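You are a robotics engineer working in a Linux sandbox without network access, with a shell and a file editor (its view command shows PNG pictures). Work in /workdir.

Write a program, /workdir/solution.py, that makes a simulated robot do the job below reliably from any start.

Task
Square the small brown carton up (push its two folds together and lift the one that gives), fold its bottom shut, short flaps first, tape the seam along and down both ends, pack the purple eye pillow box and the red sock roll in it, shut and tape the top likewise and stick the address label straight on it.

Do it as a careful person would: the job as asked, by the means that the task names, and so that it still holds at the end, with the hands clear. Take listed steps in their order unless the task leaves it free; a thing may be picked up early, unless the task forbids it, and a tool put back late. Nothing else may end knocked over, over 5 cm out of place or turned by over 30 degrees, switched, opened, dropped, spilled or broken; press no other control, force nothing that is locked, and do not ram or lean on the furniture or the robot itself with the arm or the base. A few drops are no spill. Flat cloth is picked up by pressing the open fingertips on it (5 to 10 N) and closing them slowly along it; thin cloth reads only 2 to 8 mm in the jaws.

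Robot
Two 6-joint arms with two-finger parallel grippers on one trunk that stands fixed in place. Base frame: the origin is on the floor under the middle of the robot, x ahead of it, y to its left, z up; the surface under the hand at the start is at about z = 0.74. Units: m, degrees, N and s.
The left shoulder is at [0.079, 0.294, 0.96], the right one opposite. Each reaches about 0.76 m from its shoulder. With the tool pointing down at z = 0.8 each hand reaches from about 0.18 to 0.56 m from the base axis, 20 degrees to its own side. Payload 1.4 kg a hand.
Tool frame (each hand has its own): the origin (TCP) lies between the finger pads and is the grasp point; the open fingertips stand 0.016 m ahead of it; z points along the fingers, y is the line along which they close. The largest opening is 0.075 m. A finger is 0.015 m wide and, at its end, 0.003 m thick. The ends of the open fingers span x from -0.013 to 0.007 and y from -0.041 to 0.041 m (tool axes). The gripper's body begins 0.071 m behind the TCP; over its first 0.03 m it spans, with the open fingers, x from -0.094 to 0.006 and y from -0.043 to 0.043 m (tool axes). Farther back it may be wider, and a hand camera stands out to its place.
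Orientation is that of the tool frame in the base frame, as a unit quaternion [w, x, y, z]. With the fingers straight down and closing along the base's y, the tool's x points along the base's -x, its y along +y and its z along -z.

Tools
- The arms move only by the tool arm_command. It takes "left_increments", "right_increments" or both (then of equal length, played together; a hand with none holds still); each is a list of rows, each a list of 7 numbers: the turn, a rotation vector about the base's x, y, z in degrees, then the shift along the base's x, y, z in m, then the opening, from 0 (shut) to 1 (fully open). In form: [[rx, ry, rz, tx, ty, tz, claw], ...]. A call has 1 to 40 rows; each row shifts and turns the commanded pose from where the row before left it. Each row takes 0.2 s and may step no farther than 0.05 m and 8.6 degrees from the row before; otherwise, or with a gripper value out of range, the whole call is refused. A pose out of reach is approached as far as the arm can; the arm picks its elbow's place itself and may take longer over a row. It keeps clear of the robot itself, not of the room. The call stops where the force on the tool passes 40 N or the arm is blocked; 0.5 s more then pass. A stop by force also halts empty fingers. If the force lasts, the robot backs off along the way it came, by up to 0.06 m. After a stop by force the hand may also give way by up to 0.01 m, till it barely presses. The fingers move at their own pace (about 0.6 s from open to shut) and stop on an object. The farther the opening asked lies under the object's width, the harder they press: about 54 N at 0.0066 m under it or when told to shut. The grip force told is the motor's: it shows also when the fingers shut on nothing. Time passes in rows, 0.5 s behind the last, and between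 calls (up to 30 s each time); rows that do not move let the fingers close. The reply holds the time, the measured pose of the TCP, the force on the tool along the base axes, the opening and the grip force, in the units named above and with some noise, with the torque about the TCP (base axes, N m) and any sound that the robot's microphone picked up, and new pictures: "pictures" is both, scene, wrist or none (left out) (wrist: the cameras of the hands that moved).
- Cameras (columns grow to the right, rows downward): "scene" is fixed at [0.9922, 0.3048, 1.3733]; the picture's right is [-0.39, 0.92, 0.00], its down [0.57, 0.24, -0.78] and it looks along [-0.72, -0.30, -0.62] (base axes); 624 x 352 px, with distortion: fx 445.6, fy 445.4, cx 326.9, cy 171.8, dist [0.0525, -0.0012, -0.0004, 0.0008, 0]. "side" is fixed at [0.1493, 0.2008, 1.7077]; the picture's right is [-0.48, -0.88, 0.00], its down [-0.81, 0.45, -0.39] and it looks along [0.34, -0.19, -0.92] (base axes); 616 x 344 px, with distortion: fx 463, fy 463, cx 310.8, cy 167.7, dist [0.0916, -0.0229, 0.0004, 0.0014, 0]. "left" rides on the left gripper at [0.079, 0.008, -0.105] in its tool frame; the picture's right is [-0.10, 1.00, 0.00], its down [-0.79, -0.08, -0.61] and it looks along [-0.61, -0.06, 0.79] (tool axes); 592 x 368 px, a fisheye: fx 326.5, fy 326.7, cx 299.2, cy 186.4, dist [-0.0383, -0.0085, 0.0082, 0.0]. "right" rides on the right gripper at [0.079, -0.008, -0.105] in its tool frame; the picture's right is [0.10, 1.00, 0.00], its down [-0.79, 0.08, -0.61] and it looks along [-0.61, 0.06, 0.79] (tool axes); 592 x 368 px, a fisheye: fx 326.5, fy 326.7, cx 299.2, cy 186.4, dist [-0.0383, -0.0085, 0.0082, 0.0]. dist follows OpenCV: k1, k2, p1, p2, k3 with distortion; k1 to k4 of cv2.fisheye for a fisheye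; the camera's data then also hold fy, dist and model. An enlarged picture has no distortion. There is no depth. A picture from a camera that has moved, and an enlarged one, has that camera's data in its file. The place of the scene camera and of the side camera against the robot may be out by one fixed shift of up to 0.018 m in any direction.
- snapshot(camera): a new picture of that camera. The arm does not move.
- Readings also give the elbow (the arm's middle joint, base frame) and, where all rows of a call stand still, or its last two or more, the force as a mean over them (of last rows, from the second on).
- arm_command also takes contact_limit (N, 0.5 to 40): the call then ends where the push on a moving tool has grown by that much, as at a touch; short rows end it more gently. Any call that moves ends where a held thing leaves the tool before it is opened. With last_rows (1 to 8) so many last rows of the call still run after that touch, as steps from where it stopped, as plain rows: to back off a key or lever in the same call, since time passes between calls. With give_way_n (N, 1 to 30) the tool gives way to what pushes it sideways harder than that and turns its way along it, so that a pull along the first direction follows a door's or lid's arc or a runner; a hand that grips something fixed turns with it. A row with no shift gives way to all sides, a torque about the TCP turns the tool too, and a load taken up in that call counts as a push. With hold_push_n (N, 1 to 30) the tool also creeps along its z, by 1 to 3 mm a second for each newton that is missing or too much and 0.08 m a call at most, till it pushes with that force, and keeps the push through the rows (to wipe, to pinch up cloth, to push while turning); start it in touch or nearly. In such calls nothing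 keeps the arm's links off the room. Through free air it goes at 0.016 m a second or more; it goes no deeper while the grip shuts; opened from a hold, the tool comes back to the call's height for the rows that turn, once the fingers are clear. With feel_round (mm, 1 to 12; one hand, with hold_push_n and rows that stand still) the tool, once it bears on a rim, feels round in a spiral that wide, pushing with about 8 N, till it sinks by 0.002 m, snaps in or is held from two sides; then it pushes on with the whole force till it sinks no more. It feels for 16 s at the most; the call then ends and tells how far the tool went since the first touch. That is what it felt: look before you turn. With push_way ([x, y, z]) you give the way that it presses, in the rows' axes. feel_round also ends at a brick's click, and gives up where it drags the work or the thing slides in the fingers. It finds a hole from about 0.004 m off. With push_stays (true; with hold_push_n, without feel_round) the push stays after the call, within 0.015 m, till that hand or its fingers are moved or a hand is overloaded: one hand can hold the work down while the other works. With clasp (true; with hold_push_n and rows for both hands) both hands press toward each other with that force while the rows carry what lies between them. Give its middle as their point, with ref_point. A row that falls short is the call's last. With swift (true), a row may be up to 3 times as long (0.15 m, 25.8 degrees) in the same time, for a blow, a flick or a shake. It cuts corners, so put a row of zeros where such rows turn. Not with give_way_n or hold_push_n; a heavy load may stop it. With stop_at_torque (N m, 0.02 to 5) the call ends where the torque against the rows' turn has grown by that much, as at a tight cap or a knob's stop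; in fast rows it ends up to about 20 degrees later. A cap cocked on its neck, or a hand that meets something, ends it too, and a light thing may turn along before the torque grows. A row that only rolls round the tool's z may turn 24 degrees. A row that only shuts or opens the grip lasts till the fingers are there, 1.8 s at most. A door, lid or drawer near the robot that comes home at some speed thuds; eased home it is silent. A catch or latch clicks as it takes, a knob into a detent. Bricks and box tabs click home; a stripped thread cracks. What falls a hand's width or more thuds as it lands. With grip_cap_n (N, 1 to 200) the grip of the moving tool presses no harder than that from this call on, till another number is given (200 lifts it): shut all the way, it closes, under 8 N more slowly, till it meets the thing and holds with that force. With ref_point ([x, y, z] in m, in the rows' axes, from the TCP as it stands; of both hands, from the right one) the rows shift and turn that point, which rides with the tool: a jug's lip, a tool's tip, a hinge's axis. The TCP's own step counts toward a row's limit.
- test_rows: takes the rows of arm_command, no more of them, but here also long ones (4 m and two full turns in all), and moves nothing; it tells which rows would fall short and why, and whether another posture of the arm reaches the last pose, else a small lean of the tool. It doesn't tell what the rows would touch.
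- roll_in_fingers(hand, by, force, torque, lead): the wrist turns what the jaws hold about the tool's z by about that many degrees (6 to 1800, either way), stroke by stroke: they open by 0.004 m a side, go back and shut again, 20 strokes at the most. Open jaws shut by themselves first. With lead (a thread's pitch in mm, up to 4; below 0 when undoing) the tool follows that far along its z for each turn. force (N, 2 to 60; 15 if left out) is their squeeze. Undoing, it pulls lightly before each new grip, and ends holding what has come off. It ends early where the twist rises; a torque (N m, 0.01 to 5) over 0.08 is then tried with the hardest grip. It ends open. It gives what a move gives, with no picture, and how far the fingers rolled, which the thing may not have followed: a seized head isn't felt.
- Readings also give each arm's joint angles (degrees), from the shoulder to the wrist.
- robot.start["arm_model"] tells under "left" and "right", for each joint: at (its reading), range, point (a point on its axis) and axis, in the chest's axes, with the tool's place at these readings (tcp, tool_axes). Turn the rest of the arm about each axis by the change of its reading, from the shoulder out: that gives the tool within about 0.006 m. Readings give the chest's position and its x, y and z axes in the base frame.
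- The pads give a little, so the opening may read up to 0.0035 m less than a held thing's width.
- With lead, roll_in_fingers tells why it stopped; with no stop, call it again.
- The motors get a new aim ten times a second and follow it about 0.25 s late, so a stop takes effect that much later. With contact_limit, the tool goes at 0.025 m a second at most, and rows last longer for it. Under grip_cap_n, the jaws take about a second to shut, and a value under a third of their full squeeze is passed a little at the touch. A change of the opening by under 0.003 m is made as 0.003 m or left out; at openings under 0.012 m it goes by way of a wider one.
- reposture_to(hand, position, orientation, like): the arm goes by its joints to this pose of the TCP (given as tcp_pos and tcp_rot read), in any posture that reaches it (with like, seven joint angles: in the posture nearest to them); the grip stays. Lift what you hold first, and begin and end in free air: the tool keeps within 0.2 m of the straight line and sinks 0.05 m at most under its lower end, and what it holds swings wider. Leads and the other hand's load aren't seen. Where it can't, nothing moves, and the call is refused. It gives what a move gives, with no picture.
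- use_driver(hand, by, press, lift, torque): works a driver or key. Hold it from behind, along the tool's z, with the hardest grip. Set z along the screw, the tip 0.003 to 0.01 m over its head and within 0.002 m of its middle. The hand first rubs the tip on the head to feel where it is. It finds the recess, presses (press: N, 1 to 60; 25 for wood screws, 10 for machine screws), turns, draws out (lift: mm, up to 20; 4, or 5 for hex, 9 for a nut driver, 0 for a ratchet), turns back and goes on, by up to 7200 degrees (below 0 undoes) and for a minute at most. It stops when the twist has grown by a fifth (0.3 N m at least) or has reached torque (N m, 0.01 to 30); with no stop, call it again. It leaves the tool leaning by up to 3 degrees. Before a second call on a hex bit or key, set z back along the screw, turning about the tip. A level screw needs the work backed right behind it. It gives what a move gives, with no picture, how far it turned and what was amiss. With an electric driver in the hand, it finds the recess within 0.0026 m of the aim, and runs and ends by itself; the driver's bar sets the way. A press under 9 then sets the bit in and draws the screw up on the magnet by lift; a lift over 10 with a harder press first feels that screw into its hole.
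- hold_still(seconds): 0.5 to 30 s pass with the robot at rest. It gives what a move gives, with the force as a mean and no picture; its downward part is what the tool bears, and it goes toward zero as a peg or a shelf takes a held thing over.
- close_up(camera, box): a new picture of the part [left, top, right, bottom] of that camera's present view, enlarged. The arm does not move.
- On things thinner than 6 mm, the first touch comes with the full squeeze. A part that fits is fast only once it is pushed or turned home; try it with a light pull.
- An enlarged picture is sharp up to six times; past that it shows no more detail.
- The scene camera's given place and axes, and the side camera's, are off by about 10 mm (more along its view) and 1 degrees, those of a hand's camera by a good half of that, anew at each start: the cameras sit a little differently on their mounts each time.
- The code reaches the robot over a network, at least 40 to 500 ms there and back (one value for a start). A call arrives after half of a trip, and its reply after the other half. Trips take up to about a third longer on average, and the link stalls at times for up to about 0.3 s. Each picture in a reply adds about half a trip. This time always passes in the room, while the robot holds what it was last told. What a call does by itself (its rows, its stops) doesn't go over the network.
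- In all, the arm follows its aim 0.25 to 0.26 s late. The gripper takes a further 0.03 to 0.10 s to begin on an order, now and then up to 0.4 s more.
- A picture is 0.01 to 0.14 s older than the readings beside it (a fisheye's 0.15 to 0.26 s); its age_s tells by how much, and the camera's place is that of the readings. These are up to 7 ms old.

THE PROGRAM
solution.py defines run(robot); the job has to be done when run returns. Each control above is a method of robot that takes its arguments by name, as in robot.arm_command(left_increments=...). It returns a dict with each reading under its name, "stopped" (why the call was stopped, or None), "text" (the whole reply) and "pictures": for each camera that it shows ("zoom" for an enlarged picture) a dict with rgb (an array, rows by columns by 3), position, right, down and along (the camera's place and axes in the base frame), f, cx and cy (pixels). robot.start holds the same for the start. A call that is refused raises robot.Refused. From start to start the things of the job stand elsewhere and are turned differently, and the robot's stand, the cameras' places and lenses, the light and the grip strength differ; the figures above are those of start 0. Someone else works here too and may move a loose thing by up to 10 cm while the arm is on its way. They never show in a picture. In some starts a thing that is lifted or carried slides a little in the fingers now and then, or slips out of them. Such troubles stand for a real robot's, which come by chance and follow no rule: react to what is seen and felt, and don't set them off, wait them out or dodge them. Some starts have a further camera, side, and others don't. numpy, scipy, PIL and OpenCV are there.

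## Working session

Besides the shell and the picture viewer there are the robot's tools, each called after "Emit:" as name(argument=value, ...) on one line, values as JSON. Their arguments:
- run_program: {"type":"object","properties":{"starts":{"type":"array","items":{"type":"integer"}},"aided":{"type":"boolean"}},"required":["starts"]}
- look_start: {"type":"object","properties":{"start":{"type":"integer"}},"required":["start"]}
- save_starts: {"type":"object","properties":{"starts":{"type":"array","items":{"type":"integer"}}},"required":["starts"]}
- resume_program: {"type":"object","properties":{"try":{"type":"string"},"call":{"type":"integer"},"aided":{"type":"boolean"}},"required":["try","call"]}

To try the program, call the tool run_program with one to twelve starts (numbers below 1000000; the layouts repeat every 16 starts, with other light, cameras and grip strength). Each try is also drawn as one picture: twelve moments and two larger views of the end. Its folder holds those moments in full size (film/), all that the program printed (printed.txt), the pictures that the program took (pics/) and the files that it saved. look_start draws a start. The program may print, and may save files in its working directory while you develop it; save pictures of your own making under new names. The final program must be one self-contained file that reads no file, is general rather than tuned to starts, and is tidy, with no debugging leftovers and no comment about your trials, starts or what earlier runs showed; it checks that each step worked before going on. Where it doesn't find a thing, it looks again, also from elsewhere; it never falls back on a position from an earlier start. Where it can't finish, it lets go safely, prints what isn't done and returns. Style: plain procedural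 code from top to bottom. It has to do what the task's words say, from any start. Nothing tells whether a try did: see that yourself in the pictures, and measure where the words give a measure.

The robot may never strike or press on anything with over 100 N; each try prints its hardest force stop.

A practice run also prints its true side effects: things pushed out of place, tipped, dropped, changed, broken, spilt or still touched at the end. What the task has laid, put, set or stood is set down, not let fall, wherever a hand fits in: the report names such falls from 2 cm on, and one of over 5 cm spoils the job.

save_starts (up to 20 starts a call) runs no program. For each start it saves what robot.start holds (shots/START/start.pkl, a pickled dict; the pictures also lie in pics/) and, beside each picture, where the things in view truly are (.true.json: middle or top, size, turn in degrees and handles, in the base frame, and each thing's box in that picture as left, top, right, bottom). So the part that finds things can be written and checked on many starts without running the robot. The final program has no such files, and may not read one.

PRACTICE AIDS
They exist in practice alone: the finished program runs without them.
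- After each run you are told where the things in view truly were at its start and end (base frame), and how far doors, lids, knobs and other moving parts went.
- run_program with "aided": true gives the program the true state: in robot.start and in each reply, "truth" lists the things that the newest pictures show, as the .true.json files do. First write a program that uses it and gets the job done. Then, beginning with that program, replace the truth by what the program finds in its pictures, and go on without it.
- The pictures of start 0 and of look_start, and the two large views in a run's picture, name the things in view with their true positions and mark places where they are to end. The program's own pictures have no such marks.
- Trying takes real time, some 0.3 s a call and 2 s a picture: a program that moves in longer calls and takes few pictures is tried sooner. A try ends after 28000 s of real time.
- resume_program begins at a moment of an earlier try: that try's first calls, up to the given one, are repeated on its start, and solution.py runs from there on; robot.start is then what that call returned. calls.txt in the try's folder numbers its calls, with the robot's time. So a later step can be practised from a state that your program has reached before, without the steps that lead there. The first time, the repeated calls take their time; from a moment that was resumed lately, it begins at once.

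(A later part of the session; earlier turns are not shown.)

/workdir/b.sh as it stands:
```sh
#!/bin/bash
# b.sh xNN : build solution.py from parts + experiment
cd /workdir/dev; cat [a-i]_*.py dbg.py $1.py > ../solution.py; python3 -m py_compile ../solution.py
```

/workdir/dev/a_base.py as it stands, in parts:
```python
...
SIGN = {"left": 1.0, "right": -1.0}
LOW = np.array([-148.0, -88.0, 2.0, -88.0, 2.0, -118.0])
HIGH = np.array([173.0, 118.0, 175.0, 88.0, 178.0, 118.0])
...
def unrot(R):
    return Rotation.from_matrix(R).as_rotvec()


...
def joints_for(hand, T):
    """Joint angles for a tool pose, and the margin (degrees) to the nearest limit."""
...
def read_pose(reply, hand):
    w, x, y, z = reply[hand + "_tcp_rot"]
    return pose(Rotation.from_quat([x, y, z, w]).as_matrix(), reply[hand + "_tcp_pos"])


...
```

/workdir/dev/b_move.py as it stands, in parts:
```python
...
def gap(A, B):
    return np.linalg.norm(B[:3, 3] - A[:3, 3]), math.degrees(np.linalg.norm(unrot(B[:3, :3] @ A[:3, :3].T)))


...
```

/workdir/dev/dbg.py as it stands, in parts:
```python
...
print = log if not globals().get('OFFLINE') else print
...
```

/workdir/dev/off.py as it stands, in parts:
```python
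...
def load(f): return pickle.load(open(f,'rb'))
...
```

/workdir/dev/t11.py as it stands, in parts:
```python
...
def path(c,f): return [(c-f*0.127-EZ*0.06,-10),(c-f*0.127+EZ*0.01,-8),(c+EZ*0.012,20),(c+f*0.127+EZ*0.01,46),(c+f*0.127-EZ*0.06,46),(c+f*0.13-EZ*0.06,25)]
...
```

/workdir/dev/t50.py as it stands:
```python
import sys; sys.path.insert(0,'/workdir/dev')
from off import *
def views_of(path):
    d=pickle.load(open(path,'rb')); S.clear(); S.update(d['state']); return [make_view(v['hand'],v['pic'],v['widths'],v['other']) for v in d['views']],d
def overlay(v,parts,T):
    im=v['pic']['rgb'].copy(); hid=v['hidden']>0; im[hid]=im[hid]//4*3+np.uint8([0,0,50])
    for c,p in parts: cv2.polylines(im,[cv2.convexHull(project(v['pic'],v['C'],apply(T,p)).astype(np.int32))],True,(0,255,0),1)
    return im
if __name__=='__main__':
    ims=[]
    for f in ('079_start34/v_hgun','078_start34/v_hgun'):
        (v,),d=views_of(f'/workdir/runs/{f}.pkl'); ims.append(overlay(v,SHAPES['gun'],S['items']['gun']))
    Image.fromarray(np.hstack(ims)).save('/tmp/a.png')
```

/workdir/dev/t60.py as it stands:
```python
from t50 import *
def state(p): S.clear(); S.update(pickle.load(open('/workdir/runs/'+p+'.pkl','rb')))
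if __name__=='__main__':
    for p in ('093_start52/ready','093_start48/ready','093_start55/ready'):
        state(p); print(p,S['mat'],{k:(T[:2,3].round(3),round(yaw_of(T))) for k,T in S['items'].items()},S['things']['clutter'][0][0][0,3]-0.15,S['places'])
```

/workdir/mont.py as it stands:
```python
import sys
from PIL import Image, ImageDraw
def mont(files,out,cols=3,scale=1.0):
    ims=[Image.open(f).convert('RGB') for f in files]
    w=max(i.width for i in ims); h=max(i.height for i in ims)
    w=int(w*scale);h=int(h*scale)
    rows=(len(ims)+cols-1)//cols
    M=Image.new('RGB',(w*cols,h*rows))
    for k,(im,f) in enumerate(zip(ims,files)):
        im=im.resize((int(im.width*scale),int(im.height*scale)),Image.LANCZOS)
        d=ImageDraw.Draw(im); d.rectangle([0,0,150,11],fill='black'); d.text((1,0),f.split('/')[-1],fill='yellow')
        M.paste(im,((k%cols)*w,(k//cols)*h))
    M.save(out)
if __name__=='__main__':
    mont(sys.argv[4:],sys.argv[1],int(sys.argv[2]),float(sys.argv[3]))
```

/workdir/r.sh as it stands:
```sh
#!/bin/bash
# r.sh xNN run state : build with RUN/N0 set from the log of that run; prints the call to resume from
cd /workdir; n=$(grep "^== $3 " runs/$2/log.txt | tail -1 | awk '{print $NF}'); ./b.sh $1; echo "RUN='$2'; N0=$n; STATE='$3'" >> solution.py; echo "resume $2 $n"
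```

```bash
cd /workdir; cat runs/106_start76/log.txt | cut -c1-200; ./r.sh x56 098_start79 stood; echo "PICS=[117,144]" >> solution.py
```

```text
18 see t 904 mid [0.435 0.011 0.792] hd 41.8 sk 90.0 sh 0.61 [ 0 -6  0  3] | off [ 3 -1  0] 0.8 sk 88 [-1  1  1 -2]
  rated 1.16
{'left': [[0.0, -0.0, -1.0], [1.0, -0.0, 0.0]], 'right': [[-0.0, -0.5, -0.9], [1.0, -0.0, -0.1]]} 47.09479394357736
0.0 C [6 2 0] 41 88 [-1  1  1 -2] l [113  46  43][191  47  45] e[ 3  1 -1] r [-133  -20   84][-211  -20   88] e[-12 -31  41]
10.0 C [6 2 0] 41 88 [-1  5  1 -2] l [106  46  43][184  48  45] e[ 5  2 -1] r [-122  -14   78][-199  -15   82] e[ -9 -25  35]
19.0 C [-8  0  0] 41 88 [-1  6  1 -2] l [106  46  43][184  48  43] e[0 0 0] r [-99 -10  72][-176  -11   74] e[ -8 -23  30]
29.0 C [-15   0   0] 41 88 [-1  7  1 -2] l [104  45  43][182  46  43] e[-1  0  2] r [-83  -8  67][-161   -9   69] e[ -7 -22  28]
38.0 C [-15   0   0] 41 88 [-1 11  1 -2] l [99 45 40][177  46  39] e[ 1 -1  3] r [-75  -6  61][-152   -7   63] e[ -6 -19  26]
48.0 C [-22   1   0] 41 88 [-1 11  1 -2] l [99 46 39][176  46  37] e[0 1 7] r [-61  -3  52][-139   -4   53] e[ -5 -17  21]
58.0 C [-38   1   0] 41 88 [-1 11  1  0] l [109  45  19][187  46  19] e[ 0  0 -5] r [-39  -2  44][-117   -2   45] e[ -6 -16  20]
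67.0 C [-38   1   0] 41 88 [-1 15  1  2] l [105  45  17][182  45  17] e[-1  0 -1] r [-37  -3  37][-115   -3   39] e[ -8 -16  20]
77.0 C [-38   1   0] 41 88 [-1 17  1  3] l [102  45  14][180  45  14] e[0 0 4] r [-35  -4  27][-113   -3   30] e[-10 -17  19]
87.0 C [-38   1   0] 41 88 [-1 19  1  4] l [104  45   6][181  46   6] e[3 0 4] r [-34  -4  21][-112   -4   24] e[-11 -18  21]
96.0 C [-38   1   0] 41 88 [-1 21  1  5] l [107  47  -4][184  48  -3] e[7 2 3] r [-34  -5  14][-112   -5   18] e[-11 -18  23]
106.0 C [-38   1   0] 41 88 [-1 22  1  6] l [108  47 -10][182  47  -9] e[7 2 6] r [-37  -5   8][-111   -5   12] e[-12 -19  25]
116.0 C [-38   1   0] 41 88 [-1 21  1  6] l [108  47 -11][172  48 -11] e[ 5  2 13] r [-46  -7  -1][-111   -6    3] e[-20 -20  25]
125.0 C [-37   1   0] 41 88 [-1 29  1  6] l [121  44 -47][173  45 -43] e[ 15  -1 -14] r [-56  -6  -8][-110   -6   -4] e[-25 -20  25]
135.0 C [-37   1   0] 41 88 [-1 26  1  7] l [120  44 -47][163  45 -45] e[ 9 -1 -8] r [-58  -6  -9][-108   -5   -5] e[-26 -19  26]
144.0 C [-37   1   0] 41 88 [-1 25  1  7] l [119  44 -47][156  45 -47] e[ 2 -1 -3] r [-56  -5 -10][-106   -5   -6] e[-24 -19  25]
154.0 C [-36   1   0] 41 88 [-1 24  1  7] l [119  44 -48][149  44 -48] e[-4 -2  0] r [-55  -5 -10][-106   -6   -6] e[-22 -19  25]
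154.0 C [-36   0   0] 41 88 [-1 24  1  7] l [119  44 -49][149  44 -49] e[-4 -2  0] r [-54  -4 -10][-105   -6   -6] e[-21 -19  24]
19 see t 956 mid [ 0.454 -0.024  0.792] hd 37.5 sk 90.0 sh 0.67 [  0   9   0 117] | off [2 0 0] 0.6 sk 88 [-1 12  1  1]
TROUBLE the short flaps do not stay down [('shut_end', 1894)]
resume 098_start79 214
```

Emit:
resume_program(try="098_start79", call=214, aided=true)

```text
start 79: the program ran to its end; ended at 433 s after 54 calls; force stops 0; side effects: none; picture: runs/107_start79/film.png
truly, at the start (base frame, m): small brown carton middle [0.319, 0.038, 0.742], turned -80.0 degrees; purple eye pillow box middle [0.306, 0.277, 0.758], turned 47.0 degrees; small brown carton inside top [0.275, 0.03, 0.818], turned -80.0 degrees; red sock roll middle [0.427, -0.248, 0.76], turned -85.0 degrees; address label middle [0.463, 0.344, 0.815], turned -108.0 degrees; small brown carton back bottom flap middle [0.258, -0.126, 0.751], turned to 0.0 degrees (shut 90.0, open 0.0); small brown carton back wall middle [0.345, -0.11, 0.751], turned to 178.0 degrees (shut 90.0, open 0.0); small brown carton front bottom flap middle [0.231, 0.022, 0.742], turned to 0.0 degrees (shut 90.0, open 0.0); small brown carton left bottom flap middle [0.229, 0.057, 0.748], turned to 0.0 degrees (shut 90.0, open 0.0); small brown carton right wall middle [0.352, -0.144, 0.744], turned to 2.0 degrees (shut 90.0, open 0.0); small brown carton left wall middle [0.312, 0.072, 0.748], turned to 2.0 degrees (shut 90.0, open 0.0); small brown carton back top flap middle [0.433, -0.094, 0.751], turned to 0.0 degrees (shut 90.0, open 0.0); small brown carton left top flap middle [0.396, 0.088, 0.748], turned to 0.0 degrees (shut 90.0, open 0.0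); small brown carton right top flap middle [0.435, -0.129, 0.744], turned to -0.0 degrees (shut 90.0, open 0.0); small brown carton front top flap middle [0.406, 0.054, 0.742], turned to 0.0 degrees (shut 90.0, open 0.0); label feeder middle [0.488, 0.336, 0.777], turned -108.0 degrees
truly, at the end (base frame, m): small brown carton middle [0.351, -0.143, 0.866], turned -39.0 degrees; purple eye pillow box middle [0.306, 0.277, 0.758], turned 47.0 degrees; small brown carton inside top [0.4, -0.083, 0.911], turned -39.0 degrees; red sock roll middle [0.568, -0.358, 0.76], turned -85.0 degrees; address label middle [0.463, 0.344, 0.815], turned -108.0 degrees; small brown carton front bottom flap middle [0.352, -0.142, 0.955], turned to 1.3 degrees (shut 90.0, open 0.0); small brown carton left bottom flap middle [0.341, -0.037, 0.93], turned to 63.4 degrees (shut 90.0, open 0.0); small brown carton back bottom flap middle [0.454, -0.027, 0.955], turned to -1.5 degrees (shut 90.0, open 0.0); small brown carton right bottom flap middle [0.467, -0.137, 0.938], turned to 50.4 degrees (shut 90.0, open 0.0); small brown carton left wall middle [0.316, -0.014, 0.866], turned to 87.7 degrees (shut 90.0, open 0.0); small brown carton back wall middle [0.453, -0.028, 0.866], turned to 92.3 degrees (shut 90.0, open 0.0); small brown carton right wall middle [0.489, -0.156, 0.866], turned to 87.7 degrees (shut 90.0, open 0.0); small brown carton front top flap middle [0.351, -0.143, 0.778], turned to 0.0 degrees (shut 90.0, open 0.0); small brown carton left top flap middle [0.316, -0.015, 0.782], turned to 1.4 degrees (shut 90.0, open 0.0); small brown carton right top flap middle [0.488, -0.156, 0.782], turned to 1.3 degrees (shut 90.0, open 0.0); small brown carton back top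 flap middle [0.453, -0.028, 0.778], turned to 1.2 degrees (shut 90.0, open 0.0)
truly, parts that move: small brown carton back bottom flap turns from 90 (shut) to 0 (open) degrees: 0 at the start, -8.8 to 0.5 on the way, -1.5 at the end; small brown carton back wall turns from 90 (shut) to 0 (open) degrees: 178 at the start, 45 to 178 on the way, 92.3 at the end; small brown carton front bottom flap turns from 90 (shut) to 0 (open) degrees: 0 at the start, -9.6 to 3.2 on the way, 1.3 at the end; small brown carton left bottom flap turns from 90 (shut) to 0 (open) degrees: 0 at the start, 0 to 110.4 on the way, 63.4 at the end; small brown carton right wall turns from 90 (shut) to 0 (open) degrees: 2 at the start, 2 to 135 on the way, 87.7 at the end; small brown carton left wall turns from 90 (shut) to 0 (open) degrees: 2 at the start, 2 to 135 on the way, 87.7 at the end; small brown carton back top flap turns from 90 (shut) to 0 (open) degrees: 0 at the start, 0 to 1.9 on the way, 1.2 at the end; small brown carton left top flap turns from 90 (shut) to 0 (open) degrees: 0 at the start, 0 to 3.6 on the way, 1.4 at the end
```

```bash
cd /workdir; cat runs/107_start79/log.txt | cut -c1-200
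```

```text
9 see t 388 mid [ 0.416 -0.099  0.867] hd 43.4 sk 75.1 sh 0.76 [ 0 -6  0 -6] | off [ 3 -3  0] 0.7 sk 79 [0 0 0 0]
  rated 0.94
{'left': [[-0.3, 0.1, -0.9], [0.9, -0.2, -0.3]], 'right': [[-0.1, -0.3, -0.9], [1.0, -0.3, -0.0]]} 11.88023717014758
0.0 C [2 0 0] 44 78 [0 1 0 1] l [128  40  44][199  20  17] e[ 3  0 -1] r [-111   33   42][-186   55   42] e[-1  2 -3]
10.0 C [1 0 0] 45 78 [0 4 0 5] l [126  41  42][197  19  18] e[ 7  0 -2] r [-104   32   44][-179   54   45] e[-4  1  0]
20.0 C [0 0 0] 46 77 [ 0 10  0 11] l [119  42  41][190  19  19] e[ 7  1 -1] r [-98  31  45][-171   55   46] e[-7  0  2]
29.0 C [-1 -1  0] 47 77 [-1 15 -1 15] l [115  43  41][185  18  19] e[8 1 1] r [-92  29  44][-165   55   47] e[-11  -3   5]
39.0 C [-1 -1  0] 47 77 [-3 24 -3 22] l [107  45  38][178  20  16] e[7 0 2] r [-86  27  42][-158   53   45] e[-12  -2   7]
49.0 C [-1 -1  0] 48 77 [-7 36 -6 34] l [98 47 33][168  23  11] e[4 1 2] r [-76  25  37][-148   51   40] e[-8 -2  8]
59.0 C [-1 -1  0] 48 79 [-10  48  -9  46] l [91 48 26][161  23   5] e[2 0 2] r [-65  24  29][-138   50   30] e[-3 -1  6]
69.0 C [-3  0  0] 50 87 [-2 70 -2 75] l [70 47 16][139  19  -8] e[-19   1  -3] r [-34  24  12][-106   51    7] e[21  1 -8]
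78.0 C [-3  0  0] 50 87 [-2 70 -2 82] l [68 47 17][137  19  -7] e[-18   0   5] r [-32  25   4][-104   53   -1] e[20  4 -7]
88.0 C [-3  0  0] 50 87 [-2 74 -2 83] l [70 46 10][140  19 -12] e[-14   0   8] r [-37  26   3][-109   55   -1] e[13  5  1]
98.0 C [-3  0  0] 50 87 [-1 87 -2 86] l [78 46 -5][148  19 -24] e[-7  0  3] r [-41  26  -1][-113   54   -3] e[9 3 6]
108.0 C [-6 -1  1] 50 87 [ 1 99 -2 87] l [ 83  46 -14][149  20 -32] e[-5 -1  4] r [-50  22  -3][-117   49   -1] e[-1 -2 15]
108.0 C [-7 -2  2] 50 87 [  3 110  -2  87] l [ 86  46 -24][152  20 -41] e[-3 -1 -4] r [-51  19  -4][-118   45   -1] e[-2 -6 14]
10 see t 433 mid [ 0.406 -0.088  0.867] hd 48.5 sk 88.5 sh 0.75 [ 0 60  0 51] | off [0 3 0] 1.6 sk 88 [ 1 63 -2 50]
TROUBLE the short flaps do not stay down [('shut_end', 1894)]
```

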